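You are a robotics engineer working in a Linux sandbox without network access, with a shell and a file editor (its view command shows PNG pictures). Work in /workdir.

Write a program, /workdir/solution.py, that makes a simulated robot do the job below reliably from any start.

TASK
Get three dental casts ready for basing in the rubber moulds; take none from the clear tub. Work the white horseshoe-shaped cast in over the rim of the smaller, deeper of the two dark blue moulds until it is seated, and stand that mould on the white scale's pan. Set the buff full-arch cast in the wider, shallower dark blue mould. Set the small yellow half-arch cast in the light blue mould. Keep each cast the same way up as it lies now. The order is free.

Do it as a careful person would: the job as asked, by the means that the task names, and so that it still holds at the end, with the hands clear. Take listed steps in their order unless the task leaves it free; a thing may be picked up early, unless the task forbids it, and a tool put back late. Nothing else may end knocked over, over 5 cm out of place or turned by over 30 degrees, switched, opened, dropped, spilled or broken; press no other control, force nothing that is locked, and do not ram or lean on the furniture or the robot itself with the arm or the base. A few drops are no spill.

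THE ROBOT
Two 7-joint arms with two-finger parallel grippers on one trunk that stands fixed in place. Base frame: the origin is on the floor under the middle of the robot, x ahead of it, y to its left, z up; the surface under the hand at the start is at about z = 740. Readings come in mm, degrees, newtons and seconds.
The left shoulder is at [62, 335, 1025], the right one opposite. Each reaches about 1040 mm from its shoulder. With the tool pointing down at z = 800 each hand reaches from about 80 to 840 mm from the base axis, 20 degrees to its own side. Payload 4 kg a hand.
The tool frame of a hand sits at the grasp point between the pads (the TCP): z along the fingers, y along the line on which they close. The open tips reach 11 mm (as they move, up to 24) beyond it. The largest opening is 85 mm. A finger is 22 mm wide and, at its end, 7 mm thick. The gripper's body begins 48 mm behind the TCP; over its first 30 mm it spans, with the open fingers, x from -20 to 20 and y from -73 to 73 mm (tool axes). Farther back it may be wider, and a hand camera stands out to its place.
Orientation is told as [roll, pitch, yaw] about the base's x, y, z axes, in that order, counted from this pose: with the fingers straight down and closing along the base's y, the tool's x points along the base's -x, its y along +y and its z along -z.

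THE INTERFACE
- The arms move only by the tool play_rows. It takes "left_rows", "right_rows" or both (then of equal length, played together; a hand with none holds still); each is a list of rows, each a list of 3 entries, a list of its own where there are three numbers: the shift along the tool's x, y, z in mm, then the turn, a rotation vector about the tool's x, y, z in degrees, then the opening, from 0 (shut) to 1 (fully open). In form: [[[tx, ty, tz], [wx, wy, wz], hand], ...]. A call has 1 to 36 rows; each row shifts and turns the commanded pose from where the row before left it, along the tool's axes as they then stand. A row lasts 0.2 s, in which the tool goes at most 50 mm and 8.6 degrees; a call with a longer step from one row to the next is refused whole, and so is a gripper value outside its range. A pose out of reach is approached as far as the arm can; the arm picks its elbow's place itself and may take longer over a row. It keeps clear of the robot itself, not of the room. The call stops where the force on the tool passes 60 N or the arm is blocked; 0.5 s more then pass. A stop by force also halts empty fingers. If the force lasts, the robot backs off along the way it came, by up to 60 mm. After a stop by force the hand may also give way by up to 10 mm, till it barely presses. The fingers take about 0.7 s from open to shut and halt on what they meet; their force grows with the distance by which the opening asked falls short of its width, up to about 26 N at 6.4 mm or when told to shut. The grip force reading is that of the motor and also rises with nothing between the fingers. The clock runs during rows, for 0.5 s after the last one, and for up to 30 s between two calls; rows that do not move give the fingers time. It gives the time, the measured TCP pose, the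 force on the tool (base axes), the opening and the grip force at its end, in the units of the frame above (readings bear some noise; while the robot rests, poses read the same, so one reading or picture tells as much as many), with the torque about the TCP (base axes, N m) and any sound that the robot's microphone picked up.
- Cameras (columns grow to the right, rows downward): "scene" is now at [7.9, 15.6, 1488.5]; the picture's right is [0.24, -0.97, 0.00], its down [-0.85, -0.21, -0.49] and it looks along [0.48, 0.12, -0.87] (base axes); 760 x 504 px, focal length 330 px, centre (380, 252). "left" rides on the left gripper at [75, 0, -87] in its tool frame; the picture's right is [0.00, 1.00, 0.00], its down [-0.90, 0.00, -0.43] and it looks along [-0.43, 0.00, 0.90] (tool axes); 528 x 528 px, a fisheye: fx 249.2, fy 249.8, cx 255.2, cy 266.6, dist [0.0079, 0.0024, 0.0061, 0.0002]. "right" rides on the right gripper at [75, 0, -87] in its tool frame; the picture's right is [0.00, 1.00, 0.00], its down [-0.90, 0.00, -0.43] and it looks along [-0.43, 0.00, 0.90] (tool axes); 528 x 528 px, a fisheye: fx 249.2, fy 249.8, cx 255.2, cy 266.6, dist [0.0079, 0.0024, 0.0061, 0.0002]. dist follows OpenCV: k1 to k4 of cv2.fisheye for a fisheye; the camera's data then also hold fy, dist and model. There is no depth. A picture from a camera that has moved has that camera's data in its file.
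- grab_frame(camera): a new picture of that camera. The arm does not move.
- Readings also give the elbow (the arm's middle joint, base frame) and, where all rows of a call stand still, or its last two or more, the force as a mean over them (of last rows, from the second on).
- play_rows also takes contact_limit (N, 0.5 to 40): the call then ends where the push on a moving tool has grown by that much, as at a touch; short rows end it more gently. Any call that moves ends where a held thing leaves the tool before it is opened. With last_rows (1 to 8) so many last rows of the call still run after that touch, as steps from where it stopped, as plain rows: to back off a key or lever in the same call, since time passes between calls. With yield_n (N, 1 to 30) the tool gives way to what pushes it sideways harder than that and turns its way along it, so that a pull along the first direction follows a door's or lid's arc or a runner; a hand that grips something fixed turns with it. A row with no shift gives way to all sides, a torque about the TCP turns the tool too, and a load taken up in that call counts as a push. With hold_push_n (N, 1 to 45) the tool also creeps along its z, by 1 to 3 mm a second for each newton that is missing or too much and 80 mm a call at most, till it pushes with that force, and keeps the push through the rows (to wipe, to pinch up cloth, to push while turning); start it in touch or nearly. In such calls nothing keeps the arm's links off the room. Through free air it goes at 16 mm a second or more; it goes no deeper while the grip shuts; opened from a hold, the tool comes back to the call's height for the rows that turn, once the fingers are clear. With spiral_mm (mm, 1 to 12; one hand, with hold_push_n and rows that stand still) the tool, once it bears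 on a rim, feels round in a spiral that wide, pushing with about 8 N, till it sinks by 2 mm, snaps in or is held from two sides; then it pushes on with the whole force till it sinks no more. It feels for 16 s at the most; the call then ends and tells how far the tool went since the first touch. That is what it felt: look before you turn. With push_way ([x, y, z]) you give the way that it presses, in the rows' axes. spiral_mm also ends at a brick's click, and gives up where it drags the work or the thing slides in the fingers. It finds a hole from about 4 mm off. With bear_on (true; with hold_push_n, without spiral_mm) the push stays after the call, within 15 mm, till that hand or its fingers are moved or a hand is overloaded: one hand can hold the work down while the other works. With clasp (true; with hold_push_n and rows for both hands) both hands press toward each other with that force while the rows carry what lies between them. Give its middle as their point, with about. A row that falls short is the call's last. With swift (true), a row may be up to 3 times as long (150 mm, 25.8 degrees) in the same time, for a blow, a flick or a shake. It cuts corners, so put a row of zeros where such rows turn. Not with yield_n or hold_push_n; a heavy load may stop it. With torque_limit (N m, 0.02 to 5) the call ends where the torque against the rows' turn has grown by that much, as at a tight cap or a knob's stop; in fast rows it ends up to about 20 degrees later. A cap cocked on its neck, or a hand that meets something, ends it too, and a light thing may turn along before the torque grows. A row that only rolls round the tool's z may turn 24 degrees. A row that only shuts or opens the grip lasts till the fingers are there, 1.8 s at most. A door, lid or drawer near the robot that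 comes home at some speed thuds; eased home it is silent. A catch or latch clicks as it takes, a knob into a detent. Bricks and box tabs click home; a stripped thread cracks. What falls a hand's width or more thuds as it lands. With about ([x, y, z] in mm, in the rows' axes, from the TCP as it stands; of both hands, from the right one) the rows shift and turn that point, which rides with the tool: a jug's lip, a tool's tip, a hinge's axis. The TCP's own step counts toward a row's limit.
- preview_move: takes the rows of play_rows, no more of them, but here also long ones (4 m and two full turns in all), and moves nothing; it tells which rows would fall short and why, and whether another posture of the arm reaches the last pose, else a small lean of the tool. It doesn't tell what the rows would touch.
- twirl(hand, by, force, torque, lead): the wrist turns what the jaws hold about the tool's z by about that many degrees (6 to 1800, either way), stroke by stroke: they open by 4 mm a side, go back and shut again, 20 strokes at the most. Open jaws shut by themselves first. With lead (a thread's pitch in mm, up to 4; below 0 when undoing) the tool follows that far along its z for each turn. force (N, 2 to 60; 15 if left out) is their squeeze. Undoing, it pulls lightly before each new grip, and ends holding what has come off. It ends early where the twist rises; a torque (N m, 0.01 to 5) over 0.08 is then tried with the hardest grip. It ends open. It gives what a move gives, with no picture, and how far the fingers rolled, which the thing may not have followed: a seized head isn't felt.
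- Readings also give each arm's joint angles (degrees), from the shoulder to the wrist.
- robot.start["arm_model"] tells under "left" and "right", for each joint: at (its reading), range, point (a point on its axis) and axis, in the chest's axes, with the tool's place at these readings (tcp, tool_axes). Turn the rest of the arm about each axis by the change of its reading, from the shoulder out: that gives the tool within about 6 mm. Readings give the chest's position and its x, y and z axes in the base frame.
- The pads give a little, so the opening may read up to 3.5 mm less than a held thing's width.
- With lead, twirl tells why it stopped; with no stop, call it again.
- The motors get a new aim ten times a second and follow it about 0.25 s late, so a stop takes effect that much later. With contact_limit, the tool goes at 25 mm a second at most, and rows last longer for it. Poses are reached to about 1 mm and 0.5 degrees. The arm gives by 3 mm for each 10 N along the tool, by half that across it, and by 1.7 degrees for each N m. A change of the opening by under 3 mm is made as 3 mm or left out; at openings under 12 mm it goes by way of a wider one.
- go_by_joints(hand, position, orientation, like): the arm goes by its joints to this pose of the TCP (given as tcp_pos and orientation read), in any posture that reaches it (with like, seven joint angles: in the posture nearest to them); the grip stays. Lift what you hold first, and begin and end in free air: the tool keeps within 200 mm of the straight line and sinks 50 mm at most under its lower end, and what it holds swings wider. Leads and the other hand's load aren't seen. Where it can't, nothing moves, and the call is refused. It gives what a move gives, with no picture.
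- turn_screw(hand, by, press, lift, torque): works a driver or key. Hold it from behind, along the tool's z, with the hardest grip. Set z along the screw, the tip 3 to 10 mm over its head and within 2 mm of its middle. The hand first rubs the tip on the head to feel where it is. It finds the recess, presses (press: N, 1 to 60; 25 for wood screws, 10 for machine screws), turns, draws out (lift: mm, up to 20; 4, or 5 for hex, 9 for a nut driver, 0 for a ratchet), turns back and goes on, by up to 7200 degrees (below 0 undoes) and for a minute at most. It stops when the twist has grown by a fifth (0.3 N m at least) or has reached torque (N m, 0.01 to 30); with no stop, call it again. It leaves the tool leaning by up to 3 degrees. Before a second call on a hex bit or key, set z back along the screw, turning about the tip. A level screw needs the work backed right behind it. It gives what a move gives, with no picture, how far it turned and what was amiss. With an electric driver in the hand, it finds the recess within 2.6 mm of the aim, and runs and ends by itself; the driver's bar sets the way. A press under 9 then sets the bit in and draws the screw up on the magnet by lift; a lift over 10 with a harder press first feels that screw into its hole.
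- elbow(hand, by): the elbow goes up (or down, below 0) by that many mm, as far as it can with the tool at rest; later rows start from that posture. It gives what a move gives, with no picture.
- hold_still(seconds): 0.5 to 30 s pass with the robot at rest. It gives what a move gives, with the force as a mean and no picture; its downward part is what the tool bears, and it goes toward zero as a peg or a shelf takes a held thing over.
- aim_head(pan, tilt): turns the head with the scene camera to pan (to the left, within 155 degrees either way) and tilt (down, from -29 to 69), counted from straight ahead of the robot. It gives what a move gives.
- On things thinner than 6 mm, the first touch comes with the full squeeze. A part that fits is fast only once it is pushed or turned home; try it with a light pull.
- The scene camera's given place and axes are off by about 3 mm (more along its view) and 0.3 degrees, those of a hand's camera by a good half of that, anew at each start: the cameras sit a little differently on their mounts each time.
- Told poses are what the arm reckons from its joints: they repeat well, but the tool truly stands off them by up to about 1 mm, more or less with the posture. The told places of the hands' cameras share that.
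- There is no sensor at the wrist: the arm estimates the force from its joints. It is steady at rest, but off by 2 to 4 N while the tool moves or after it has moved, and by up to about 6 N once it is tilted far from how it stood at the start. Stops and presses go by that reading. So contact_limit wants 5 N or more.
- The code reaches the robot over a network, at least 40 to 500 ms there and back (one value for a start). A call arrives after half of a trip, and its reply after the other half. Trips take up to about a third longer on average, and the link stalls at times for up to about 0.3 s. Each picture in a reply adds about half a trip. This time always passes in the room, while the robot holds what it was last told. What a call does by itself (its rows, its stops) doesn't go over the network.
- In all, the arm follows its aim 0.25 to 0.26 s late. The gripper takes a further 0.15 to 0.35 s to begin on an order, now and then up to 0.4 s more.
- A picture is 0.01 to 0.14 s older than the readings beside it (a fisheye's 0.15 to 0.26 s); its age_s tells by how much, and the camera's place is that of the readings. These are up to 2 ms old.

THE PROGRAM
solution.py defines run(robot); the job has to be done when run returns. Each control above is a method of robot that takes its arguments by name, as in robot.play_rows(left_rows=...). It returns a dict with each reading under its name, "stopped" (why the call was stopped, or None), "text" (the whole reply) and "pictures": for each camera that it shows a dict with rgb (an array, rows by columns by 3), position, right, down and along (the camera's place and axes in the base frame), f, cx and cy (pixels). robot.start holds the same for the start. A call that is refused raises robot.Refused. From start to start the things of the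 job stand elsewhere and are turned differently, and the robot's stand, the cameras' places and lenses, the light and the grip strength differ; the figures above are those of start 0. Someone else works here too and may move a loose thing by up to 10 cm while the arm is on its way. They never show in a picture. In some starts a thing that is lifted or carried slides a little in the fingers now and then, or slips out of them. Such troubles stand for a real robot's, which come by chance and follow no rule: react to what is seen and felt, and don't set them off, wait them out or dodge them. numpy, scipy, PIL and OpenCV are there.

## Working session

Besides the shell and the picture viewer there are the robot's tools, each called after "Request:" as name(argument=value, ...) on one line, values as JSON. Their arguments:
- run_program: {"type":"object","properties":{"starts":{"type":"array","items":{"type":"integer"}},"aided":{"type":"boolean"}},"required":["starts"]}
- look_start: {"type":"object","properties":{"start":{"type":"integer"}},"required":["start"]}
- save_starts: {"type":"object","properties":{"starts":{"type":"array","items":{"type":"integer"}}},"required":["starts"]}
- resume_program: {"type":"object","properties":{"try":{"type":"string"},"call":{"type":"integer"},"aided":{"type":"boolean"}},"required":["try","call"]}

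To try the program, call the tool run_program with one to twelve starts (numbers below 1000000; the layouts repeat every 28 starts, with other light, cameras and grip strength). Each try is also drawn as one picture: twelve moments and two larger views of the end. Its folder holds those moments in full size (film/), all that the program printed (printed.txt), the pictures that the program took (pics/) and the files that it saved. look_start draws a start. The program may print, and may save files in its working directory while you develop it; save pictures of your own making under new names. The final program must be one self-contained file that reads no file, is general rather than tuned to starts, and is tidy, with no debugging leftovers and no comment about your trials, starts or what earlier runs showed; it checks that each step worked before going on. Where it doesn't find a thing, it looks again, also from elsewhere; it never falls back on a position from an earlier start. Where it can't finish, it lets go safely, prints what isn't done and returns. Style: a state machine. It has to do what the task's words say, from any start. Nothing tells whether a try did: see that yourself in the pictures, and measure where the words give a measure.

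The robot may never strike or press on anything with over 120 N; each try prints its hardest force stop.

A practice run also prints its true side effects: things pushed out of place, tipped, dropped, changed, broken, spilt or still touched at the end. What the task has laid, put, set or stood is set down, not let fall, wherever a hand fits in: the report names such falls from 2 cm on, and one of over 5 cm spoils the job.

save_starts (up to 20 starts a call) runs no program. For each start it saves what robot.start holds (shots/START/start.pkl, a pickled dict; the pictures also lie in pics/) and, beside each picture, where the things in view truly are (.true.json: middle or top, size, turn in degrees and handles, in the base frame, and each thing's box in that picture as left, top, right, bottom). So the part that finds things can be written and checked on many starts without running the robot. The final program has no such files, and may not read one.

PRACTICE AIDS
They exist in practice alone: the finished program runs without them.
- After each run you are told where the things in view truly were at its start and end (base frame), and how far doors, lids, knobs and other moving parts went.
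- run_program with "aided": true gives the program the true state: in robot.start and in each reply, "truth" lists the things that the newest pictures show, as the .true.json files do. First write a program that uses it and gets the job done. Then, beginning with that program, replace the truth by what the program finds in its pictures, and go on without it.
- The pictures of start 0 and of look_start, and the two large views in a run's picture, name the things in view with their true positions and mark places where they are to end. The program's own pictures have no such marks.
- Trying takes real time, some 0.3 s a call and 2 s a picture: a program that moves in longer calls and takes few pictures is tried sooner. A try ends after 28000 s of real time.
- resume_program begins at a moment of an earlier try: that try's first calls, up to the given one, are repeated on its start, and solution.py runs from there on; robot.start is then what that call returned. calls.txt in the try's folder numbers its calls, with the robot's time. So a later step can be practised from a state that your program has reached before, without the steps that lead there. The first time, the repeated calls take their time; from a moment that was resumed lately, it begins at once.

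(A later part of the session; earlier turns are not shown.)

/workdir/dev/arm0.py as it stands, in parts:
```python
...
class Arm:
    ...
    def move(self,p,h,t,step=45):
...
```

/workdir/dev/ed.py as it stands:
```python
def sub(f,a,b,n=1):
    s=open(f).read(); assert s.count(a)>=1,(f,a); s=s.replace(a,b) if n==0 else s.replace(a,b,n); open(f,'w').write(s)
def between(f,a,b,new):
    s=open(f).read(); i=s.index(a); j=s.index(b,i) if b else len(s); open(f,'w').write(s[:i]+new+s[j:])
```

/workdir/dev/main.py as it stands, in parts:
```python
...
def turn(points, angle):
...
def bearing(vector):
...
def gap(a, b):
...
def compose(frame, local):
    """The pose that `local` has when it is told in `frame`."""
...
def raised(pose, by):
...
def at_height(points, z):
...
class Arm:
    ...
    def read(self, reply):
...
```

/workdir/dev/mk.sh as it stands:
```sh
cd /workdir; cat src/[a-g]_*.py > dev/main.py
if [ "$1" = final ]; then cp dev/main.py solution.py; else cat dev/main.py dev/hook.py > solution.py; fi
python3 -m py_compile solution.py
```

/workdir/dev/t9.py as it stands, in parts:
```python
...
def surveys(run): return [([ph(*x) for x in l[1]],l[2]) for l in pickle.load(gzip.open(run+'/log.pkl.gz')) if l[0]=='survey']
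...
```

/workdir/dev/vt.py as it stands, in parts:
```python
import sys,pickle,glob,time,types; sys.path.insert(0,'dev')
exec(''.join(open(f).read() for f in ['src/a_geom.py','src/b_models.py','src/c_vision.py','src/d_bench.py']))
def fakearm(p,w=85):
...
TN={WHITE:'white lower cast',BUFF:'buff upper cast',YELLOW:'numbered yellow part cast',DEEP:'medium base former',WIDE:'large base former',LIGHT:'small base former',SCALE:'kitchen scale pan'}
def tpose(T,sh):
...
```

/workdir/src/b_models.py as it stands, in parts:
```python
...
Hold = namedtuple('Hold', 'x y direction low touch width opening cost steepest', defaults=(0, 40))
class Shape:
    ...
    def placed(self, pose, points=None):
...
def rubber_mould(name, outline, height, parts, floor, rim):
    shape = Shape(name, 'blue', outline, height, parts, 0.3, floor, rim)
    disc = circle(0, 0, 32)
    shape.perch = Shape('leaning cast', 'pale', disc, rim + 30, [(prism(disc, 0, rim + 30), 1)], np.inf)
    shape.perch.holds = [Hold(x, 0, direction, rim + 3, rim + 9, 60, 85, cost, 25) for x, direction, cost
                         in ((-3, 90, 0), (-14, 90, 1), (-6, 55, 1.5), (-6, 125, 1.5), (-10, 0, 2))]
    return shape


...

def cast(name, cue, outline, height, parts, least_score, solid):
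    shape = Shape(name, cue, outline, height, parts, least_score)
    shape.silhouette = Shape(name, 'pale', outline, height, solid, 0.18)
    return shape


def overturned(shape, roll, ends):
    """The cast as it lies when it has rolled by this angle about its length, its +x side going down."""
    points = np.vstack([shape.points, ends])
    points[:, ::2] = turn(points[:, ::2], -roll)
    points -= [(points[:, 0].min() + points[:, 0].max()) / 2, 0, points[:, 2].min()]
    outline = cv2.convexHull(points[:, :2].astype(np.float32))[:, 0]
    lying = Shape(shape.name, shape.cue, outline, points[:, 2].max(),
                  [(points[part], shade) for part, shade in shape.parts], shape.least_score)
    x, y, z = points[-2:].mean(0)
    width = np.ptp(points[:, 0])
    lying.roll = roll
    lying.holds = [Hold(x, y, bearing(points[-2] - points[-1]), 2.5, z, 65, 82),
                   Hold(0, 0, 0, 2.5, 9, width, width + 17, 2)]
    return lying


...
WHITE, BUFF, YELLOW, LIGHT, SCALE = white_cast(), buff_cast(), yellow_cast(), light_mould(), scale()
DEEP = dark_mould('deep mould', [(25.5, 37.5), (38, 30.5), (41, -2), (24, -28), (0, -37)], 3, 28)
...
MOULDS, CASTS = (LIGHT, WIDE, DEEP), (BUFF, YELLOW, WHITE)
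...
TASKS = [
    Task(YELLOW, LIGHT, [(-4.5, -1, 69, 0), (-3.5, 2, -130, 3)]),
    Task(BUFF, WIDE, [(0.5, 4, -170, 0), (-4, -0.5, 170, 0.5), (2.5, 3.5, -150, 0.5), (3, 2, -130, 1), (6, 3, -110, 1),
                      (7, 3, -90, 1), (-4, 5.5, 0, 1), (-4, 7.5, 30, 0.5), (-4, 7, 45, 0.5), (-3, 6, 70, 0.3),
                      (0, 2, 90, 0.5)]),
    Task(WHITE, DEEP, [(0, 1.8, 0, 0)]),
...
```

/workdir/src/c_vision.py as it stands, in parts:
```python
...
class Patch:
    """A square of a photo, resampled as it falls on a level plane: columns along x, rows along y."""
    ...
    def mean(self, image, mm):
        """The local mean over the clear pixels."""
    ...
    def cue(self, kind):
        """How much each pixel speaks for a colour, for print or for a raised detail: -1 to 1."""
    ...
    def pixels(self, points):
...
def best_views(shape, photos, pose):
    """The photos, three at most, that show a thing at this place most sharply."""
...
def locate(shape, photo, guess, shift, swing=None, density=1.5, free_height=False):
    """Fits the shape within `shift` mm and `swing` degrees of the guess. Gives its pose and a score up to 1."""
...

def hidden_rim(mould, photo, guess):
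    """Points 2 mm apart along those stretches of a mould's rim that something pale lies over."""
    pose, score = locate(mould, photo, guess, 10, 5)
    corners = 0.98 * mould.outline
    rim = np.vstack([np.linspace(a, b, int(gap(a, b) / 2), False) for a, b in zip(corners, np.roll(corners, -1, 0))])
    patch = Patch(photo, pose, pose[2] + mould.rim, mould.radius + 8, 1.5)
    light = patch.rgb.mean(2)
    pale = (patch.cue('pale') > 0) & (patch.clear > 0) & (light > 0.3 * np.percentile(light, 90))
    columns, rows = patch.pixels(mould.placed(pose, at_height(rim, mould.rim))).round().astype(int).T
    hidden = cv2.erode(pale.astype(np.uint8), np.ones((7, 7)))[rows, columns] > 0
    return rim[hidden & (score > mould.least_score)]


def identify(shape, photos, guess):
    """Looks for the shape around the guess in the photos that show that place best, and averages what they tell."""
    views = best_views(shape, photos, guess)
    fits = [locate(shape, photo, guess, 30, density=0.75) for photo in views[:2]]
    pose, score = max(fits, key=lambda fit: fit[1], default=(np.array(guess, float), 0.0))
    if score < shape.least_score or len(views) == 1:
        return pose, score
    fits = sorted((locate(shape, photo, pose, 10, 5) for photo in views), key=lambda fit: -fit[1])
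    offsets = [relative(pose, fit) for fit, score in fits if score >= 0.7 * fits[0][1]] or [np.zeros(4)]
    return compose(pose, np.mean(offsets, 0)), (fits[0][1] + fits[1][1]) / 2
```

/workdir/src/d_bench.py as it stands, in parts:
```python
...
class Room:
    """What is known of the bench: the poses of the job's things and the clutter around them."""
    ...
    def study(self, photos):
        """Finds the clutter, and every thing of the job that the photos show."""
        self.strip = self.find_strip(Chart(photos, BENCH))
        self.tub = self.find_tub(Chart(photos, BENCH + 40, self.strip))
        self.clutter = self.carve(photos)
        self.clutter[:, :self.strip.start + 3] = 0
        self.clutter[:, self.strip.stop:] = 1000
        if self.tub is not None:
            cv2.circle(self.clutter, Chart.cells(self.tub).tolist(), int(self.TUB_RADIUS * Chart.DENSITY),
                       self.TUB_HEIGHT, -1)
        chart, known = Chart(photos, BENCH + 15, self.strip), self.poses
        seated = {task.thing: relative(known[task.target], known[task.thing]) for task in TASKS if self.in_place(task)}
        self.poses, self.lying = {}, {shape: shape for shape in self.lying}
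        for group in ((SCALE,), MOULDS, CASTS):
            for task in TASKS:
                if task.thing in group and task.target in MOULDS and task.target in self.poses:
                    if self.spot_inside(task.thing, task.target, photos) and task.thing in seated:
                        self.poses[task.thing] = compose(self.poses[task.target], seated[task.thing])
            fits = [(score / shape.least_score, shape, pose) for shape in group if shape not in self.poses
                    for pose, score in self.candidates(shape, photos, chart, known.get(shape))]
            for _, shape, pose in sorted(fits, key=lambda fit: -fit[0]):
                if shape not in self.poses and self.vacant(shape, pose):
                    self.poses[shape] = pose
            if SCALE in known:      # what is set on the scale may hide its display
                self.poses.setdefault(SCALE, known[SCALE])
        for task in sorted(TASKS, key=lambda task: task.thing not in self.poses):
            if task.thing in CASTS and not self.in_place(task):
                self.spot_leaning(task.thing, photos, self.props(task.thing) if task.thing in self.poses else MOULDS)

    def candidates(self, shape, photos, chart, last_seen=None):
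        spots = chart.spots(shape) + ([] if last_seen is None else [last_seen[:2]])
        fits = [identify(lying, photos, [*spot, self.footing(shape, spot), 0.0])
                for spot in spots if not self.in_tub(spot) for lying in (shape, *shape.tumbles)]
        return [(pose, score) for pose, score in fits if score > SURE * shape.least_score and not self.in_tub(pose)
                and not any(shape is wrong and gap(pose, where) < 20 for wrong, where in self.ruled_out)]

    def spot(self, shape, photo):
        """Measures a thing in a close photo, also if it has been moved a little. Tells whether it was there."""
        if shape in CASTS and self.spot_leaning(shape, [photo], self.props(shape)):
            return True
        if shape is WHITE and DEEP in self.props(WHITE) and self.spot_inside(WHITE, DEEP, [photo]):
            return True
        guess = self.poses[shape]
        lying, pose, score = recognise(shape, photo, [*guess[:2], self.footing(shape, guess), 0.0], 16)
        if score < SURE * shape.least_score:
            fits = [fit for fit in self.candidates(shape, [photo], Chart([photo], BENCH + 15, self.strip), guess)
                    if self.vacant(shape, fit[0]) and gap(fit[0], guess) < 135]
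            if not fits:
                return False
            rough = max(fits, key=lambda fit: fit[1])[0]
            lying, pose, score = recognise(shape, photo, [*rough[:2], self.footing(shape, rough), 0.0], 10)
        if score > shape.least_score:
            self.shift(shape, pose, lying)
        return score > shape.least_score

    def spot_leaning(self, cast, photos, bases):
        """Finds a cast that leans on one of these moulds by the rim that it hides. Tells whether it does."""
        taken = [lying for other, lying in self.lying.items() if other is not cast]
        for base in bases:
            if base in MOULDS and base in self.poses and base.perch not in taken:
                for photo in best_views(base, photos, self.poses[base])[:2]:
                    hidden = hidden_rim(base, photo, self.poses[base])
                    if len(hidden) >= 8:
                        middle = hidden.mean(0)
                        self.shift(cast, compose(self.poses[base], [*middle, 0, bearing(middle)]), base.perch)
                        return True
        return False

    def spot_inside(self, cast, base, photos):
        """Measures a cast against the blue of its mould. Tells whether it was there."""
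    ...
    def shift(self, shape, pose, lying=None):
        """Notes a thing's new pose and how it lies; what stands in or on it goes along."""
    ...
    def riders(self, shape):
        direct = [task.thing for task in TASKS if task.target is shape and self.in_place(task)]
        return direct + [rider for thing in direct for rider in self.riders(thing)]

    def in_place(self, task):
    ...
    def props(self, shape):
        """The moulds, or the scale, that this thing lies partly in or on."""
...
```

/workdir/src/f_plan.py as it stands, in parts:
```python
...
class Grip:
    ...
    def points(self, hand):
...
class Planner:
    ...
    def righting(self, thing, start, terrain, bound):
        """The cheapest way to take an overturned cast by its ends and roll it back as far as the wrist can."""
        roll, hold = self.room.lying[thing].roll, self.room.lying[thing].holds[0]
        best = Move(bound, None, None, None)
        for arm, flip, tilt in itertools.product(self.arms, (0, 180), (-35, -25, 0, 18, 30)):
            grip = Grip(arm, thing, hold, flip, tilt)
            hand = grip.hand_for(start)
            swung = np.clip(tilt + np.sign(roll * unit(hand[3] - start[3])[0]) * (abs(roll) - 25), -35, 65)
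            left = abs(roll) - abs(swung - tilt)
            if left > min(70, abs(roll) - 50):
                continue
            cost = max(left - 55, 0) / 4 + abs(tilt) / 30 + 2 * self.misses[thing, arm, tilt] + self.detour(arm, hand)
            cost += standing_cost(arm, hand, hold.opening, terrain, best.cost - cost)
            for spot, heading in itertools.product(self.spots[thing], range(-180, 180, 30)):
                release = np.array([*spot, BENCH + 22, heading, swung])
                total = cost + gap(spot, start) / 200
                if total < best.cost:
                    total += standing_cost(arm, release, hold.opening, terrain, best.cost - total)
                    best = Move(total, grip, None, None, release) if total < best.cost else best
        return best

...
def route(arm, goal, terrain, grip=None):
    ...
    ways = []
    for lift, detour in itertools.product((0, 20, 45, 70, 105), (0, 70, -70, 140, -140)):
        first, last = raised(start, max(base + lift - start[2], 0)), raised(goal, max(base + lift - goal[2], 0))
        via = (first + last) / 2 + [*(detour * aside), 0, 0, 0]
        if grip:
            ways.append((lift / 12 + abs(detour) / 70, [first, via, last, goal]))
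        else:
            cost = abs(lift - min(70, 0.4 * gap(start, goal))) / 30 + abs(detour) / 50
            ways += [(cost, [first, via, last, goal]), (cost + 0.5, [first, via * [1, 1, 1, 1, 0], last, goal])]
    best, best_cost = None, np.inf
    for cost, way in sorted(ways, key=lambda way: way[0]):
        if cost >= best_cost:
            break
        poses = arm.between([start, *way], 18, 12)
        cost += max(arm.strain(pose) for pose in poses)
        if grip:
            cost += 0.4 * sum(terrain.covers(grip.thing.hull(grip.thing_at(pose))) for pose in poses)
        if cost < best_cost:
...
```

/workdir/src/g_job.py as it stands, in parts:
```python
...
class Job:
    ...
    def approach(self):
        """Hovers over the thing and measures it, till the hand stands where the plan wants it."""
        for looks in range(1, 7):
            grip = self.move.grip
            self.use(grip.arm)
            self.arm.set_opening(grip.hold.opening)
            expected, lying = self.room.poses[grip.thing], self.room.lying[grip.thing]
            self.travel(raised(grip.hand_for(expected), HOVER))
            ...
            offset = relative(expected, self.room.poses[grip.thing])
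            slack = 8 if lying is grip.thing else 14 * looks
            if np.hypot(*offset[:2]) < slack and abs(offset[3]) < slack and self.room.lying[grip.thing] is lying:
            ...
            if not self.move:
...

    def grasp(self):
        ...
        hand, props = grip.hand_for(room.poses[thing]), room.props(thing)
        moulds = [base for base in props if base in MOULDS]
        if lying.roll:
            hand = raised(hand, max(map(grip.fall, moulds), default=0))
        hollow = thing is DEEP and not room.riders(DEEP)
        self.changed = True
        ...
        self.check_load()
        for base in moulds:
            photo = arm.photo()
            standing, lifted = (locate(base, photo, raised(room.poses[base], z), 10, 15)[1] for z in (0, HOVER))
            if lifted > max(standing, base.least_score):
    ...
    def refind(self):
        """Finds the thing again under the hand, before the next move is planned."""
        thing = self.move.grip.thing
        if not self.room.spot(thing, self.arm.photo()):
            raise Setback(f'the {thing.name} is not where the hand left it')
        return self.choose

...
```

```bash
cd /workdir && cat > /tmp/e.py <<'EOF'
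exec(open('dev/ed.py').read())
B,C,D,F,G='src/b_models.py','src/c_vision.py','src/d_bench.py','src/f_plan.py','src/g_job.py'
sub(B,"""    lying.holds = [Hold(x, y, bearing(points[-2] - points[-1]), 2.5, z, 65, 82),
                   Hold(0, 0, 0, 2.5, 9, width, width + 17, 2)]
""","""    by_ends = Hold(x, y, bearing(points[-2] - points[-1]), 2.5, z, 65, 82, 1)
    lying.holds = [by_ends, by_ends._replace(low=14, touch=18, cost=0), Hold(0, 0, 0, 2.5, 9, width, width + 10, 1)]
""")
sub(G,"""        moulds = [base for base in props if base in MOULDS]
        if lying.roll:
            hand = raised(hand, max(map(grip.fall, moulds), default=0))
""","")
sub(G,"""        for base in moulds:
            photo = arm.photo()
""","""        for base in set(props) & set(MOULDS):
            photo = arm.photo()
""")
sub(G,"""        for looks in range(1, 7):""","""        for _ in range(6):""")
sub(G,"slack = 8 if lying is grip.thing else 14 * looks","slack = 16 if self.room.props(grip.thing) or lying.roll else 8")
sub(G,"""        thing = self.move.grip.thing
        if not self.room.spot(thing, self.arm.photo()):
""","""        thing = self.move.grip.thing
        self.room.lying[thing] = thing
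        if not self.room.spot(thing, self.arm.photo()):
""")
sub(F,"left > min(70, abs(roll) - 50)","left > min(60, abs(roll) - 50)")
sub(F,"cost = max(left - 55, 0) / 4 + abs(tilt) / 30","cost = abs(tilt) / 30")
sub(F,"""            ways += [(cost, [first, via, last, goal]), (cost + 0.5, [first, via * [1, 1, 1, 1, 0], last, goal])]
""","""            upright, low = via * [1, 1, 1, 1, 0], raised(via, base + lift - via[2])
            ways += [(cost + extra, [first, middle, last, goal]) for extra, middle in ((0, via), (0.5, upright), (1, low))]
""")
between(D,"        for task in sorted(TASKS, key=lambda task: task.thing not in self.poses):","    def candidates","""        for cast in [cast for cast in CASTS if cast in self.poses and not self.well_fitted(cast)]:
            self.spot_leaning(cast, photos, self.props(cast))
        for cast in [cast for cast in CASTS if cast not in self.poses]:
            self.spot_leaning(cast, photos, MOULDS)

""")
between(D,"    def spot(self","        guess = self.poses[shape]",'''    def spot(self, shape, photo):
        """Measures a thing in a close photo, also if it has been moved a little. Tells whether it was there."""
        for base in MOULDS:
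            if self.lying[shape] is base.perch:
                return self.spot(base, photo)
        inside = shape is WHITE and DEEP in self.props(WHITE) and self.spot_inside(WHITE, DEEP, [photo])
        found = inside or self.spot_around(shape, photo)
        if shape not in CASTS or (found and self.well_fitted(shape)):
            return found
        return self.spot_leaning(shape, [photo], self.props(shape)) or found

    def well_fitted(self, cast):
        """Whether a model stands for the way this cast lies: it is in its seat, or it has one for every way."""
        return bool(cast.tumbles) or any(task.thing is cast and self.in_place(task) for task in TASKS)

    def spot_around(self, shape, photo):
        """Fits a thing at its known place, or else nearby. Tells whether it was there."""
''')
between(D,"                for photo in best_views(base, photos, self.poses[base])[:2]:\n                    hidden","        return False\n\n    def spot_inside","""                pose = self.poses[base]
                views = [hidden_rim(base, photo, pose) for photo in best_views(base, photos, pose)[:2]]
                if any(len(hidden) >= 8 for hidden in views):
                    middle = np.vstack(views).mean(0)
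                    self.shift(cast, compose(pose, [*middle, 0, bearing(middle)]), base.perch)
                    return True
""")
sub(D,"""        direct = [task.thing for task in TASKS if task.target is shape and self.in_place(task)]
""","""        direct = [task.thing for task in TASKS if task.target is shape and self.in_place(task)]
        direct += [cast for cast, lying in self.lying.items() if lying is shape.perch]
""")
sub(B,"def cast(name","def plaster_cast(name"); sub(B," cast('"," plaster_cast('",0)
EOF
python3 /tmp/e.py && sh dev/mk.sh && grep -n "plaster_cast" src/b_models.py && python3 dev/sab.py "{7:[(WHITE,0,20,0,0)],12:[(YELLOW,24,0,0,0),(WHITE,12,0,35,0)],16:[(YELLOW,0,30,0,0),(BUFF,0,-40,0,0),(WHITE,35,0,0,0)],0:[(BUFF,28,0,0,0),(WHITE,0,-22,0,0)]}"
```

```text
75:def plaster_cast(name, cue, outline, height, parts, least_score, solid):
107:    return plaster_cast('buff cast', 'yellow', foot, 28, parts, 0.25, parts)
116:    shape = plaster_cast('yellow cast', 'yellow', foot, 22, parts, 0.25, parts)
141:    return plaster_cast('white cast', 'relief', np.vstack([outer + 2 * across, inner[::-1]]), 24, parts, 0.18, solid)
```

Request:
run_program(starts=[0,7,12,16], aided=true)

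```text
start 0: the program ran to its end; ended at 343 s after 174 calls; force stops 0; side effects: former big1 was pushed out of place; picture: runs/024_start0/film.png
truly, at the start (base frame, mm): white lower cast middle [528.0, 259.0, 752.0], turned -88.0 degrees; medium base former middle [535.0, 158.0, 754.0], turned 111.0 degrees; kitchen scale pan top [558.0, -200.0, 758.0], turned -90.0 degrees; buff upper cast middle [623.0, 306.0, 754.0], turned -78.0 degrees; large base former middle [735.0, -20.0, 750.0], turned 105.0 degrees; numbered yellow part cast middle [418.0, 309.0, 751.0], turned -46.0 degrees; small base former middle [372.0, 29.0, 756.0], turned 99.0 degrees; blue impression tray middle [601.0, 472.0, 782.0], turned 139.0 degrees; white cast scrap middle [542.0, 456.0, 767.0], turned -66.0 degrees; yellow cast scrap middle [591.0, 495.0, 784.0], turned -157.0 degrees; yellow cast scrap middle [577.0, 446.0, 774.0], turned -121.0 degrees; yellow cast scrap middle [595.0, 424.0, 778.0], turned -130.0 degrees; yellow cast scrap middle [572.0, 494.0, 772.0], turned -146.0 degrees; buff cast scrap middle [573.0, 467.0, 765.0], turned -144.0 degrees; clear tub middle [603.0, 466.0, 774.0], turned -147.0 degrees; green putty bite block middle [567.0, 482.0, 754.0], turned -147.0 degrees
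truly, at the end (base frame, mm): white lower cast middle [559.0, -202.0, 773.0], turned 81.0 degrees; medium base former middle [558.0, -200.0, 772.0], turned 89.0 degrees; kitchen scale pan top [558.0, -200.0, 758.0], turned -90.0 degrees; buff upper cast middle [726.0, -4.0, 758.0], turned -53.0 degrees; large base former middle [723.0, -1.0, 750.0], turned 138.0 degrees; numbered yellow part cast middle [374.0, 24.0, 755.0], turned 174.0 degrees; small base former middle [371.0, 29.0, 756.0], turned 99.0 degrees; hollow printed model middle [406.0, 393.0, 754.0], turned -90.0 degrees; printed arch model middle [438.0, 512.0, 751.0], turned -90.0 degrees; white cast scrap middle [542.0, 456.0, 767.0], turned -66.0 degrees; collet ring middle [438.0, 644.0, 753.0], turned to 0.0 degrees (shut 0.0, open 60.0); handpiece middle [434.0, 648.0, 753.0], turned 53.0 degrees; yellow cast scrap middle [572.0, 494.0, 772.0], turned -146.0 degrees; yellow cast scrap middle [577.0, 446.0, 774.0], turned -121.0 degrees; yellow cast scrap middle [591.0, 495.0, 784.0], turned -157.0 degrees; blue impression tray middle [601.0, 472.0, 782.0], turned 139.0 degrees
truly, parts that move: collet ring turns from 0 (shut) to 60 (open) degrees: 0 at the start, 0 to 0 on the way, 0 at the end; kitchen scale tare button slides from 0 (shut) to 2 (open) mm: -0 at the start, -0 to -0 on the way, -0 at the end
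Setback: let go on purpose
Setback: let go on purpose
Done: the three casts are in their moulds, and the deep mould stands on the scale.

start 7: the program ran to its end; ended at 302 s after 155 calls; force stops 0; side effects: none; picture: runs/024_start7/film.png
truly, at the start (base frame, mm): white lower cast middle [428.0, 223.0, 752.0], turned 145.0 degrees; medium base former middle [539.0, 154.0, 754.0], turned -86.0 degrees; kitchen scale pan top [608.0, -200.0, 758.0], turned -90.0 degrees; buff upper cast middle [643.0, 318.0, 754.0], turned 157.0 degrees; large base former middle [665.0, 29.0, 750.0], turned 152.0 degrees; numbered yellow part cast middle [381.0, 116.0, 751.0], turned -115.0 degrees; small base former middle [479.0, 8.0, 756.0], turned -25.0 degrees; hollow printed model middle [456.0, 393.0, 754.0], turned -90.0 degrees; white cast scrap middle [592.0, 456.0, 767.0], turned -66.0 degrees; kitchen scale tare button middle [504.0, -255.0, 759.0], slid to -0.0 (shut 0.0, open 2.0); yellow cast scrap middle [645.0, 424.0, 778.0], turned -130.0 degrees; yellow cast scrap middle [627.0, 446.0, 774.0], turned -121.0 degrees; printed arch model middle [488.0, 512.0, 751.0], turned -90.0 degrees; kitchen scale middle [590.0, -200.0, 749.0], turned -90.0 degrees; blue impression tray middle [651.0, 472.0, 782.0], turned 139.0 degrees; yellow upper cast middle [635.0, 433.0, 757.0], turned 33.0 degrees
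truly, at the end (base frame, mm): white lower cast middle [604.0, -199.0, 773.0], turned 92.0 degrees; medium base former middle [607.0, -198.0, 772.0], turned 91.0 degrees; kitchen scale pan top [608.0, -200.0, 758.0], turned -90.0 degrees; buff upper cast middle [663.0, 24.0, 758.0], turned -18.0 degrees; large base former middle [665.0, 29.0, 750.0], turned 152.0 degrees; numbered yellow part cast middle [473.0, 8.0, 755.0], turned 46.0 degrees; small base former middle [480.0, 9.0, 756.0], turned -25.0 degrees; hollow printed model middle [456.0, 393.0, 754.0], turned -90.0 degrees; printed arch model middle [488.0, 512.0, 751.0], turned -90.0 degrees; collet ring middle [488.0, 644.0, 753.0], turned to 0.0 degrees (shut 0.0, open 60.0); handpiece middle [484.0, 648.0, 753.0], turned 53.0 degrees; white cast scrap middle [592.0, 456.0, 767.0], turned -66.0 degrees; kitchen scale tare button middle [504.0, -255.0, 759.0], slid to -0.0 (shut 0.0, open 2.0); yellow cast scrap middle [622.0, 494.0, 772.0], turned -146.0 degrees; yellow cast scrap middle [627.0, 446.0, 774.0], turned -121.0 degrees; buff cast scrap middle [623.0, 467.0, 765.0], turned -144.0 degrees
truly, parts that move: kitchen scale tare button slides from 0 (shut) to 2 (open) mm: -0 at the start, -0 to -0 on the way, -0 at the end; collet ring turns from 0 (shut) to 60 (open) degrees: 0 at the start, 0 to 0 on the way, 0 at the end
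Setback: let go on purpose
Done: the three casts are in their moulds, and the deep mould stands on the scale.

start 12: the program ran to its end; ended at 495 s after 238 calls; force stops 0; side effects: none; picture: runs/024_start12/film.png
truly, at the start (base frame, mm): white lower cast middle [610.0, 173.0, 752.0], turned -57.0 degrees; medium base former middle [415.0, 121.0, 754.0], turned 38.0 degrees; kitchen scale pan top [608.0, -250.0, 758.0], turned -90.0 degrees; buff upper cast middle [821.0, 383.0, 754.0], turned 77.0 degrees; large base former middle [412.0, -67.0, 750.0], turned -103.0 degrees; numbered yellow part cast middle [667.0, 7.0, 751.0], turned 110.0 degrees; small base former middle [535.0, -66.0, 756.0], turned 135.0 degrees; hollow printed model middle [456.0, 343.0, 754.0], turned -90.0 degrees; kitchen scale tare button middle [504.0, -305.0, 759.0], slid to -0.0 (shut 0.0, open 2.0); kitchen scale middle [590.0, -250.0, 749.0], turned -90.0 degrees; yellow cast scrap middle [645.0, 374.0, 778.0], turned -130.0 degrees; white cast scrap middle [592.0, 406.0, 767.0], turned -66.0 degrees; yellow cast scrap middle [628.0, 395.0, 774.0], turned -121.0 degrees; blue impression tray middle [651.0, 421.0, 782.0], turned 139.0 degrees; yellow upper cast middle [635.0, 383.0, 757.0], turned 33.0 degrees; buff cast scrap middle [623.0, 417.0, 765.0], turned -144.0 degrees
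truly, at the end (base frame, mm): white lower cast middle [602.0, -249.0, 773.0], turned 91.0 degrees; medium base former middle [605.0, -250.0, 772.0], turned 91.0 degrees; kitchen scale pan top [608.0, -250.0, 758.0], turned -90.0 degrees; buff upper cast middle [416.0, -69.0, 758.0], turned 88.0 degrees; large base former middle [412.0, -67.0, 750.0], turned -103.0 degrees; numbered yellow part cast middle [535.0, -71.0, 755.0], turned -151.0 degrees; small base former middle [534.0, -66.0, 756.0], turned 135.0 degrees; printed arch model middle [488.0, 462.0, 751.0], turned -90.0 degrees; hollow printed model middle [456.0, 343.0, 754.0], turned -90.0 degrees; handpiece middle [484.0, 598.0, 753.0], turned 53.0 degrees; collet ring middle [488.0, 594.0, 753.0], turned to 0.0 degrees (shut 0.0, open 60.0); kitchen scale tare button middle [504.0, -305.0, 759.0], slid to -0.0 (shut 0.0, open 2.0); white cast scrap middle [592.0, 406.0, 767.0], turned -66.0 degrees; yellow cast scrap middle [622.0, 444.0, 772.0], turned -146.0 degrees; yellow cast scrap middle [641.0, 444.0, 784.0], turned -157.0 degrees; yellow cast scrap middle [628.0, 395.0, 774.0], turned -121.0 degrees
truly, parts that move: kitchen scale tare button slides from 0 (shut) to 2 (open) mm: -0 at the start, -0 to -0 on the way, -0 at the end; collet ring turns from 0 (shut) to 60 (open) degrees: 0 at the start, 0 to 0 on the way, 0 at the end
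Setback: let go on purpose
Setback: let go on purpose
Setback: the white cast is not in the hand
Done: the three casts are in their moulds, and the deep mould stands on the scale.

start 16: the program ran to its end; ended at 446 s after 247 calls; force stops 0; side effects: none; picture: runs/024_start16/film.png
truly, at the start (base frame, mm): white lower cast middle [683.0, 274.0, 752.0], turned -59.0 degrees; medium base former middle [377.0, 283.0, 754.0], turned -88.0 degrees; kitchen scale pan top [608.0, -150.0, 758.0], turned -90.0 degrees; buff upper cast middle [468.0, 280.0, 754.0], turned -15.0 degrees; large base former middle [668.0, 77.0, 750.0], turned -92.0 degrees; numbered yellow part cast middle [450.0, 140.0, 751.0], turned 136.0 degrees; small base former middle [457.0, 4.0, 756.0], turned -164.0 degrees; kitchen scale middle [590.0, -150.0, 749.0], turned -90.0 degrees; kitchen scale tare button middle [504.0, -205.0, 759.0], slid to -0.0 (shut 0.0, open 2.0); hollow printed model middle [456.0, 443.0, 754.0], turned -90.0 degrees; yellow cast scrap middle [645.0, 474.0, 778.0], turned -130.0 degrees; white cast scrap middle [592.0, 506.0, 767.0], turned -66.0 degrees; yellow cast scrap middle [628.0, 495.0, 774.0], turned -121.0 degrees; blue impression tray middle [651.0, 521.0, 782.0], turned 139.0 degrees; yellow upper cast middle [635.0, 483.0, 757.0], turned 33.0 degrees; buff cast scrap middle [624.0, 517.0, 765.0], turned -144.0 degrees
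truly, at the end (base frame, mm): white lower cast middle [603.0, -147.0, 773.0], turned 92.0 degrees; medium base former middle [605.0, -146.0, 772.0], turned 92.0 degrees; kitchen scale pan top [608.0, -150.0, 758.0], turned -90.0 degrees; buff upper cast middle [657.0, 78.0, 758.0], turned 98.0 degrees; large base former middle [651.0, 78.0, 750.0], turned -91.0 degrees; numbered yellow part cast middle [458.0, 5.0, 755.0], turned -90.0 degrees; small base former middle [456.0, 5.0, 756.0], turned -161.0 degrees; hollow printed model middle [456.0, 443.0, 754.0], turned -90.0 degrees; printed arch model middle [488.0, 562.0, 751.0], turned -90.0 degrees; white cast scrap middle [592.0, 506.0, 767.0], turned -66.0 degrees; collet ring middle [488.0, 694.0, 753.0], turned to 0.0 degrees (shut 0.0, open 60.0); handpiece middle [484.0, 698.0, 753.0], turned 53.0 degrees; yellow cast scrap middle [628.0, 495.0, 774.0], turned -121.0 degrees; yellow cast scrap middle [622.0, 544.0, 772.0], turned -146.0 degrees; blue impression tray middle [651.0, 521.0, 782.0], turned 139.0 degrees; yellow cast scrap middle [641.0, 544.0, 784.0], turned -157.0 degrees
truly, parts that move: kitchen scale tare button slides from 0 (shut) to 2 (open) mm: -0 at the start, -0 to -0 on the way, -0 at the end; collet ring turns from 0 (shut) to 60 (open) degrees: 0 at the start, 0 to 0 on the way, 0 at the end
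Setback: let go on purpose
Setback: let go on purpose
Setback: let go on purpose
Done: the three casts are in their moulds, and the deep mould stands on the scale.
```

```bash
cd /workdir && for s in 0 16; do awk '/SABOTAGE \(.BUFF/{f=1} /plan white/{f=0} f' runs/024_start$s/log.txt | cut -c1-150 | head -40; echo; done; awk '/SABOTAGE \(.WHITE/{f=1} f' runs/024_start12/log.txt | cut -c1-150 | head -36
```

```text
  !! SABOTAGE ('BUFF', 28, 0, 0, 0)
recover 46 t 96 w 66.3 j [11, 65, -39, 53, 33, 54, 10]
survey 47 t 97
    study whit:2 buff:14 yell:2 deep:3 wide:3 ligh:2 scal:3 tub [612.0, 486.0]
verify 63 t 122
    see 65 wide mould  [738.1, -21.9, 740.0, 104.7] 0.56 err [3.1, -1.9, 0.0, -0.3] tilt 0
    see 65 buff cast  [708.0, -24.0, 744.0, -168.8] 0.31 err [-5.0, -3.0, 1.0, 1.2] tilt 21
    see 65 buff cast  [708.2, -23.9, 744.0, -169.1] 0.3 err [-4.8, -2.9, 1.0, 0.9] tilt 21
    see 65 wide mould  [738.1, -21.9, 740.0, 105.0] 0.55 err [3.1, -1.9, 0.0, 0.0] tilt 0
  !! leaning buff cast [694.4, -25.0, 740.0, -176.0] err [-18.6, -4.0, -3.0, -6.0] tilt 21
    plan buff cast buff cast: left tilt 10 dir 90/23 cost 6.8 -> None [580.0, 20.0, 740.0, -180.0] cpu 0.9
approach 65 t 135
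    see 69 wide mould  [735.7, -17.8, 740.0, 104.7] 0.56 err [0.7, 2.2, 0.0, -0.3] tilt 0
grasp 69 t 148 w 85.1 j [26, 66, -21, 38, 27, 71, -45]
    feel 9 left -0.57 F [0.7, 0.9, 1.3] w 85.1 
    shut 14.4 26.0
    see 75 wide mould  [741.4, -5.9, 740.0, 95.0] 0.07 err [18.4, -4.9, 0.0, -43.0] tilt 0
    see 75 wide mould  [723.6, -12.3, 785.0, 98.5] 0.16 err [0.6, -11.3, 45.0, -39.5] tilt 0
carry 75 t 156 w 14.4 j [25, 65, -23, 42, 28, 69, -46]
lower 77 t 158
    feel 7 left 18.14 F [0.4, -0.8, 1.7] w 14.4 touch
refind 81 t 167
    see 82 buff cast  [611.0, 40.9, 740.0, -100.9] 0.53 err [1.0, 2.9, 0.0, 1.1] tilt 0
    plan buff cast buff cast: right tilt 10 dir -14/14 cost 1.6 -> wide mould [732.0, -18.0, 744.0, -65.0] cpu 0.1
approach 82 t 167
    see 86 buff cast  [612.4, 35.8, 740.0, -100.9] 0.59 err [2.4, -2.2, 0.0, 1.1] tilt 0
grasp 86 t 178 w 80.4 j [40, 55, 1, 62, 9, 59, -68]
    feel 9 left -0.77 F [-0.9, -1.5, -0.2] w 80.4 
    shut 60.0 25.9
    see 90 buff cast  [612.2, 35.1, 740.0, -99.9] 0.59 err [2.2, -1.9, 0.0, 1.1] tilt 0
carry 91 t 186 w 60.0 j [40, 54, 2, 63, 9, 58, -68]
    see 93 buff cast HAND [666.9, 31.1, 784.9, -66.2] 0.55 err [2.9, -0.9, -0.1, 0.8] tilt 1
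    see 93 wide mould  [726.2, -1.9, 740.0, 138.1] 0.71 err [3.2, -0.9, 0.0, 0.1] tilt 0
lower 93 t 189
    see 95 buff cast HAND [728.5, -4.8, 773.9, -52.9] 0.66 err [2.5, 0.2, -2.1, 1.1] tilt 0
    see 95 wide mould  [726.0, -1.4, 740.0, 137.8] 0.68 err [3.0, -0.4, 0.0, -0.2] tilt 0
    feel 7 left -0.26 F [1.3, -1.5, -1.4] w 60.0 
verify 99 t 198 w 68.8 j [21, 63, -15, 44, 16, 65, -10]
    see 100 wide mould  [726.1, -1.3, 740.0, 138.4] 0.68 err [3.1, -0.3, 0.0, 0.4] tilt 0
    see 100 buff cast  [729.8, -5.4, 744.0, -55.5] 0.4 err [3.8, -1.4, 0.0, -2.5] tilt 0

  !! SABOTAGE ('BUFF', 0, -40, 0, 0)
recover 95 t 184 w 78.0 j [29, 62, 10, 44, -10, 74, -37]
survey 96 t 185
  !! leaning buff cast [654.2, 40.6, 740.0, -108.9] err [-13.8, -7.4, -2.0, -83.9] tilt 34
    study whit:3 buff:16 yell:4 deep:2 wide:2 ligh:2 scal:4 tub [666.0, 518.0]
    plan buff cast buff cast: left tilt 10 dir 90/23 cost 6.8 -> None [500.0, 160.0, 740.0, -120.0] cpu 1.2
approach 112 t 210
    see 115 wide mould  [666.0, 75.3, 740.0, -91.1] 0.47 err [-2.0, -1.7, 0.0, 0.9] tilt 0
grasp 115 t 225 w 84.8 j [38, 62, 24, 46, -11, 76, -95]
    feel 9 left -0.07 F [-0.2, -1.8, 1.1] w 84.8 
    shut 14.3 20.3
    see 121 wide mould  [648.2, 76.1, 740.0, -91.2] 0.51 err [-2.8, -1.9, 0.0, -0.2] tilt 0
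    see 121 wide mould  [656.3, 67.9, 785.0, -90.9] 0.2 err [5.3, -10.1, 45.0, 0.1] tilt 0
carry 121 t 233 w 14.3 j [38, 62, 23, 46, -11, 75, -95]
lower 123 t 236
    feel 7 left 17.84 F [1.0, 0.1, 1.0] w 14.0 touch
refind 127 t 244
    see 128 buff cast  [484.6, 181.0, 740.0, 127.9] 0.17 err [-18.4, -18.0, 0.0, 169.9] tilt 0
    see 128 buff cast  [501.4, 199.1, 740.0, -42.0] 0.59 err [-1.6, 0.1, 0.0, 0.0] tilt 0
    plan buff cast buff cast: left tilt 10 dir 22/13 cost 1.0 -> wide mould [670.0, 75.0, 744.0, 99.0] cpu 0.0
approach 128 t 244
    see 131 buff cast  [505.0, 199.8, 740.0, -42.4] 0.55 err [2.0, 0.8, 0.0, -0.4] tilt 0
grasp 131 t 252 w 74.1 j [-17, 45, -43, 100, 26, 47, 75]
    feel 9 left -0.2 F [0.9, -1.5, -0.1] w 74.1 
    shut 51.2 20.7
    see 135 buff cast  [506.0, 199.7, 740.0, -42.1] 0.53 err [2.0, 0.7, 0.0, -0.1] tilt 0
carry 136 t 259 w 51.2 j [-17, 46, -43, 99, 26, 48, 76]
    see 138 buff cast HAND [582.8, 33.4, 781.4, 98.5] 0.61 err [-2.2, 0.4, -1.6, -0.5] tilt 0
    see 138 wide mould  [648.3, 77.7, 740.0, -90.8] 0.63 err [-2.7, -0.3, 0.0, 0.2] tilt 0
lower 138 t 265
    see 140 buff cast HAND [651.0, 77.2, 771.5, 99.7] 0.61 err [-3.0, -0.8, -3.5, -0.3] tilt 0
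    see 140 wide mould  [648.3, 77.0, 740.0, -90.7] 0.66 err [-2.7, -1.0, 0.0, 0.3] tilt 0
    feel 7 left 0.21 F [0.2, -1.0, -1.1] w 51.2 
verify 144 t 274 w 60.1 j [34, 54, 13, 64, -2, 58, -55]
    see 145 wide mould  [648.9, 77.6, 740.0, -90.4] 0.56 err [-2.1, -0.4, 0.0, 0.6] tilt 0
    see 145 buff cast  [656.2, 78.3, 744.0, 96.0] 0.39 err [-0.8, 0.3, 0.0, -2.0] tilt 0

  !! SABOTAGE ('WHITE', 12, 0, 35, 0)
recover 133 t 293 w 75.6 j [9, 36, -30, 112, 27, 39, -38]
survey 134 t 294
  !! leaning white cast [413.1, 133.4, 740.0, -170.8] err [-7.9, -0.6, -28.0, 116.2] tilt 0
    study whit:8 buff:4 yell:4 deep:4 wide:3 ligh:4 scal:2 tub [670.0, 424.0]
    plan white cast white cast: right tilt 0 dir 90/31 cost 6.5 -> None [580.0, 80.0, 740.0, -180.0] cpu 1.4
approach 150 t 322
    see 153 deep mould  [441.9, 135.2, 740.0, 37.4] 0.57 err [2.9, 1.2, 0.0, 0.4] tilt 0
grasp 153 t 336 w 85.2 j [48, 49, -9, 72, 8, 59, -49]
    feel 9 left -0.54 F [1.1, -0.4, 0.6] w 85.2 
    shut 64.8 40.1
    see 159 deep mould  [442.0, 134.5, 740.0, 37.5] 0.55 err [2.0, 1.5, 0.0, 0.5] tilt 0
    see 159 deep mould  [446.3, 130.8, 785.0, 36.0] 0.16 err [6.3, -2.2, 45.0, -1.0] tilt 0
carry 159 t 345 w 64.8 j [47, 49, -9, 72, 8, 59, -47]
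lower 161 t 348
   STOP 163 stopped in row 11 (right hand): the held thing left the tool; the commanded pose is now th
    feel 7 left 29.86 F [1.5, -1.3, 4.2] w 45.6 touch
  !! Setback('the white cast is not in the hand')
recover 163 t 353 w 45.6 j [36, 63, -6, 50, 5, 66, -40]
   STOP 165 stopped in row 3 (right hand): the held thing left the tool; the commanded pose is now the
survey 165 t 356
    study whit:2 buff:4 yell:3 deep:4 wide:4 ligh:4 scal:2 tub [670.0, 420.0]
    plan white cast white cast: right tilt 10 dir 0/14 cost 4.9 -> deep mould [440.0, 138.0, 743.0, 37.0] cpu 0.0
approach 181 t 385
    see 184 white cast  [581.0, 102.1, 740.0, 68.2] 0.51 err [2.0, -0.9, 0.0, -0.8] tilt 0
grasp 184 t 400 w 80.4 j [44, 59, -4, 54, 14, 64, -73]
    feel 9 left -0.32 F [0.8, -0.1, 0.0] w 80.4 
    shut 60.8 41.3
    see 188 white cast  [580.7, 102.6, 740.0, 68.1] 0.53 err [2.7, -0.4, 0.0, 0.1] tilt 0
carry 189 t 408 w 60.8 j [44, 58, -3, 54, 14, 64, -73]
    see 191 white cast HAND [392.7, 201.5, 784.6, 36.7] 0.27 err [1.7, -1.5, 0.6, -1.3] tilt 0
    see 191 deep mould  [441.9, 131.5, 740.0, 37.0] 0.71 err [1.9, -1.5, 0.0, -0.0] tilt 0
lower 191 t 411
    see 193 white cast HAND [440.8, 132.5, 781.4, 36.9] 0.54 err [1.8, -2.5, 2.4, -0.1] tilt 1
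    see 193 deep mould  [441.8, 131.9, 740.0, 37.1] 0.69 err [1.8, -1.1, 0.0, 0.1] tilt 0
    feel 7 left -0.12 F [3.6, 0.4, -0.6] w 60.8 
```

```bash
cd /workdir && cat > /tmp/e.py <<'EOF'
exec(open('dev/ed.py').read())
B,C,D,F,G='src/b_models.py','src/c_vision.py','src/d_bench.py','src/f_plan.py','src/g_job.py'
between(C,"def hidden_rim","def identify",'''def overhang(mould, photo, guess):
    """Where something pale lies across a mould's rim: its middle and the way it points, in the mould's frame."""
    pose, score = locate(mould, photo, guess, 10, 5)
    patch = Patch(photo, pose, pose[2] + mould.rim, mould.radius + 8, 1.5)
    light = patch.rgb.mean(2)
    pale = (patch.cue('pale') > 0) & (patch.clear > 0) & (light > 0.3 * np.percentile(light, 90))
    corners = [patch.pixels(mould.placed(pose, at_height(0.98 * mould.outline, mould.rim))).round().astype(np.int32)]
    blank = np.zeros(pale.shape, np.uint8)
    rim, mouth = cv2.polylines(blank.copy(), corners, True, 1), cv2.fillPoly(blank, corners, 1)
    pale = cv2.erode(pale.astype(np.uint8), np.ones((7, 7)))
    if score < mould.least_score or (pale * rim).sum() < 14 * patch.density:
        return None
    outer, inner = (turn(patch.corner + np.argwhere(pale * mask).mean(0)[::-1] / patch.density - pose[:2], -pose[3])
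                    for mask in (rim, mouth))
    return np.array([*inner, *outer])


''')
sub(C,'''"""Where something pale lies across a mould's rim: its middle and the way it points, in the mould's frame."""''','''"""Where something pale lies across a mould's rim: its middles over the mouth and over the rim, if there is any."""''')
sub(C,"""    outer, inner = (turn(patch.corner + np.argwhere(pale * mask).mean(0)[::-1] / patch.density - pose[:2], -pose[3])
                    for mask in (rim, mouth))
    return np.array([*inner, *outer])
""","""    middles = [np.argwhere(pale * mask).mean(0)[::-1] / patch.density for mask in (mouth, rim)]
    return turn(patch.corner + middles - pose[:2], -pose[3])
""")
between(D,"                views = [hidden_rim","                    return True","""                views = [overhang(base, photo, pose) for photo in best_views(base, photos, pose)[:2]]
                views = [view for view in views if view is not None]
                if views:
                    middle, outer = np.mean(views, 0)
                    self.shift(cast, compose(pose, [*middle, 0, bearing(outer)]), base.perch)
""")
sub(B,"((-3, 90, 0), (-14, 90, 1), (-6, 55, 1.5), (-6, 125, 1.5), (-10, 0, 2))","((5, 90, 0), (13, 90, 1), (5, 55, 1.5), (5, 125, 1.5), (0, 0, 2))")
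EOF
python3 /tmp/e.py && sh dev/mk.sh && cat > dev/t19.py <<'EOF'
exec(open('dev/t9.py').read().split("if __name__")[0])
for run in sorted(sum((glob.glob('runs/'+a) for a in sys.argv[1:]),[])):
    S=surveys(run); seen=set()
    for k,(P,T) in enumerate(S):
        for task in TASKS[:3]:
            t=tpose(T,task.target); c=T[TN[task.thing]]
            key=(task.thing.name,c['tilt'],tuple(c['centre']),tuple(t))
            if key in seen or gap(c['centre'],t)>60: continue
            seen.add(key); r=Room(); r.poses={task.target:t}
            ok=r.spot_leaning(task.thing,P,[task.target])
            if ok or c['tilt']>8:
                e=turn(np.array(c['centre'][:2])-r.poses[task.thing][:2],-r.poses[task.thing][3]) if ok else None
                print(run[5:],k,task.thing.name[:5],'tilt',c['tilt'],'z',c['centre'][2],'off %.0f'%gap(c['centre'],t),'true middle in perch frame',e if e is None else e.round(),flush=True)
EOF
python3 dev/t19.py '02[2-4]*' '020*'
```

```text
022_start0 2 buff  tilt 22 z 768.0 off 24 true middle in perch frame [ 1. -2.]
022_start12 1 yello tilt 166 z 757.0 off 19 true middle in perch frame [1. 1.]
022_start12 2 yello tilt 172 z 755.0 off 13 true middle in perch frame [-1.  0.]
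022_start12 12 white tilt 29 z 767.0 off 10 true middle in perch frame [-0.  2.]
022_start12 13 white tilt 17 z 964.0 off 15 true middle in perch frame [ 3. -7.]
022_start12 14 white tilt 16 z 965.0 off 14 true middle in perch frame [ 2. -6.]
022_start12 17 white tilt 176 z 754.0 off 4 true middle in perch frame None
022_start12 18 white tilt 176 z 754.0 off 3 true middle in perch frame None
022_start12 19 white tilt 176 z 754.0 off 3 true middle in perch frame None
022_start12 20 white tilt 176 z 754.0 off 3 true middle in perch frame None
022_start12 21 white tilt 166 z 763.0 off 2 true middle in perch frame None
022_start12 22 white tilt 176 z 772.0 off 2 true middle in perch frame None
022_start16 1 yello tilt 19 z 765.0 off 27 true middle in perch frame [5. 1.]
022_start16 2 buff  tilt 34 z 772.0 off 27 true middle in perch frame [0. 3.]
022_start16 5 white tilt 54 z 771.0 off 43 true middle in perch frame [19.  7.]
022_start7 1 yello tilt 156 z 749.0 off 4 true middle in perch frame None
022_start7 2 white tilt 49 z 772.0 off 19 true middle in perch frame [-0.  5.]
023_start0 1 buff  tilt 28 z 771.0 off 29 true middle in perch frame [ 2. -4.]
023_start12 1 yello tilt 165 z 756.0 off 18 true middle in perch frame [0. 3.]
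023_start12 2 yello tilt 176 z 754.0 off 5 true middle in perch frame None
023_start12 6 white tilt 26 z 766.0 off 6 true middle in perch frame [-1.  0.]
023_start16 1 yello tilt 21 z 766.0 off 28 true middle in perch frame [5. 0.]
023_start7 1 yello tilt 62 z 765.0 off 5 true middle in perch frame [-11.   3.]
023_start7 2 yello tilt 117 z 756.0 off 14 true middle in perch frame None
023_start7 3 yello tilt 156 z 749.0 off 8 true middle in perch frame None
023_start7 3 white tilt 48 z 772.0 off 18 true middle in perch frame [-1.  4.]
024_start0 1 buff  tilt 21 z 768.0 off 22 true middle in perch frame [ 0. -1.]
024_start12 1 yello tilt 166 z 757.0 off 17 true middle in perch frame [-0.  1.]
024_start12 2 white tilt 0 z 780.0 off 18 true middle in perch frame [ 5. -1.]
024_start16 1 yello tilt 19 z 765.0 off 28 true middle in perch frame [4. 0.]
024_start16 2 buff  tilt 34 z 772.0 off 29 true middle in perch frame [2. 4.]
024_start16 3 white tilt 79 z 771.0 off 44 true middle in perch frame [18.  8.]
024_start7 1 white tilt 49 z 772.0 off 19 true middle in perch frame [-2.  5.]
```

```bash
cd /workdir && python3 - <<'EOF'
exec(open('dev/ed.py').read())
sub('src/b_models.py',"((5, 90, 0), (13, 90, 1), (5, 55, 1.5), (5, 125, 1.5), (0, 0, 2))","((3, 90, 0), (15, 90, 1), (3, 55, 1.5), (3, 125, 1.5), (0, 0, 2))")
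EOF
sh dev/mk.sh && python3 dev/sab.py "{0:[(BUFF,28,0,0,0),(DEEP,70,0,0,0)],2:[(YELLOW,-20,0,0,0),(BUFF,0,35,0,0),(WHITE,-25,0,0,0)],9:[(YELLOW,0,-25,0,0),(BUFF,-45,0,0,0),(WHITE,0,-40,0,0),(DEEP,0,-75,0,0)],21:[(YELLOW,14,0,0,0),(WHITE,8,6,0,0),(DEEP,-60,50,0,0)]}"
```

```text
(no output)
```

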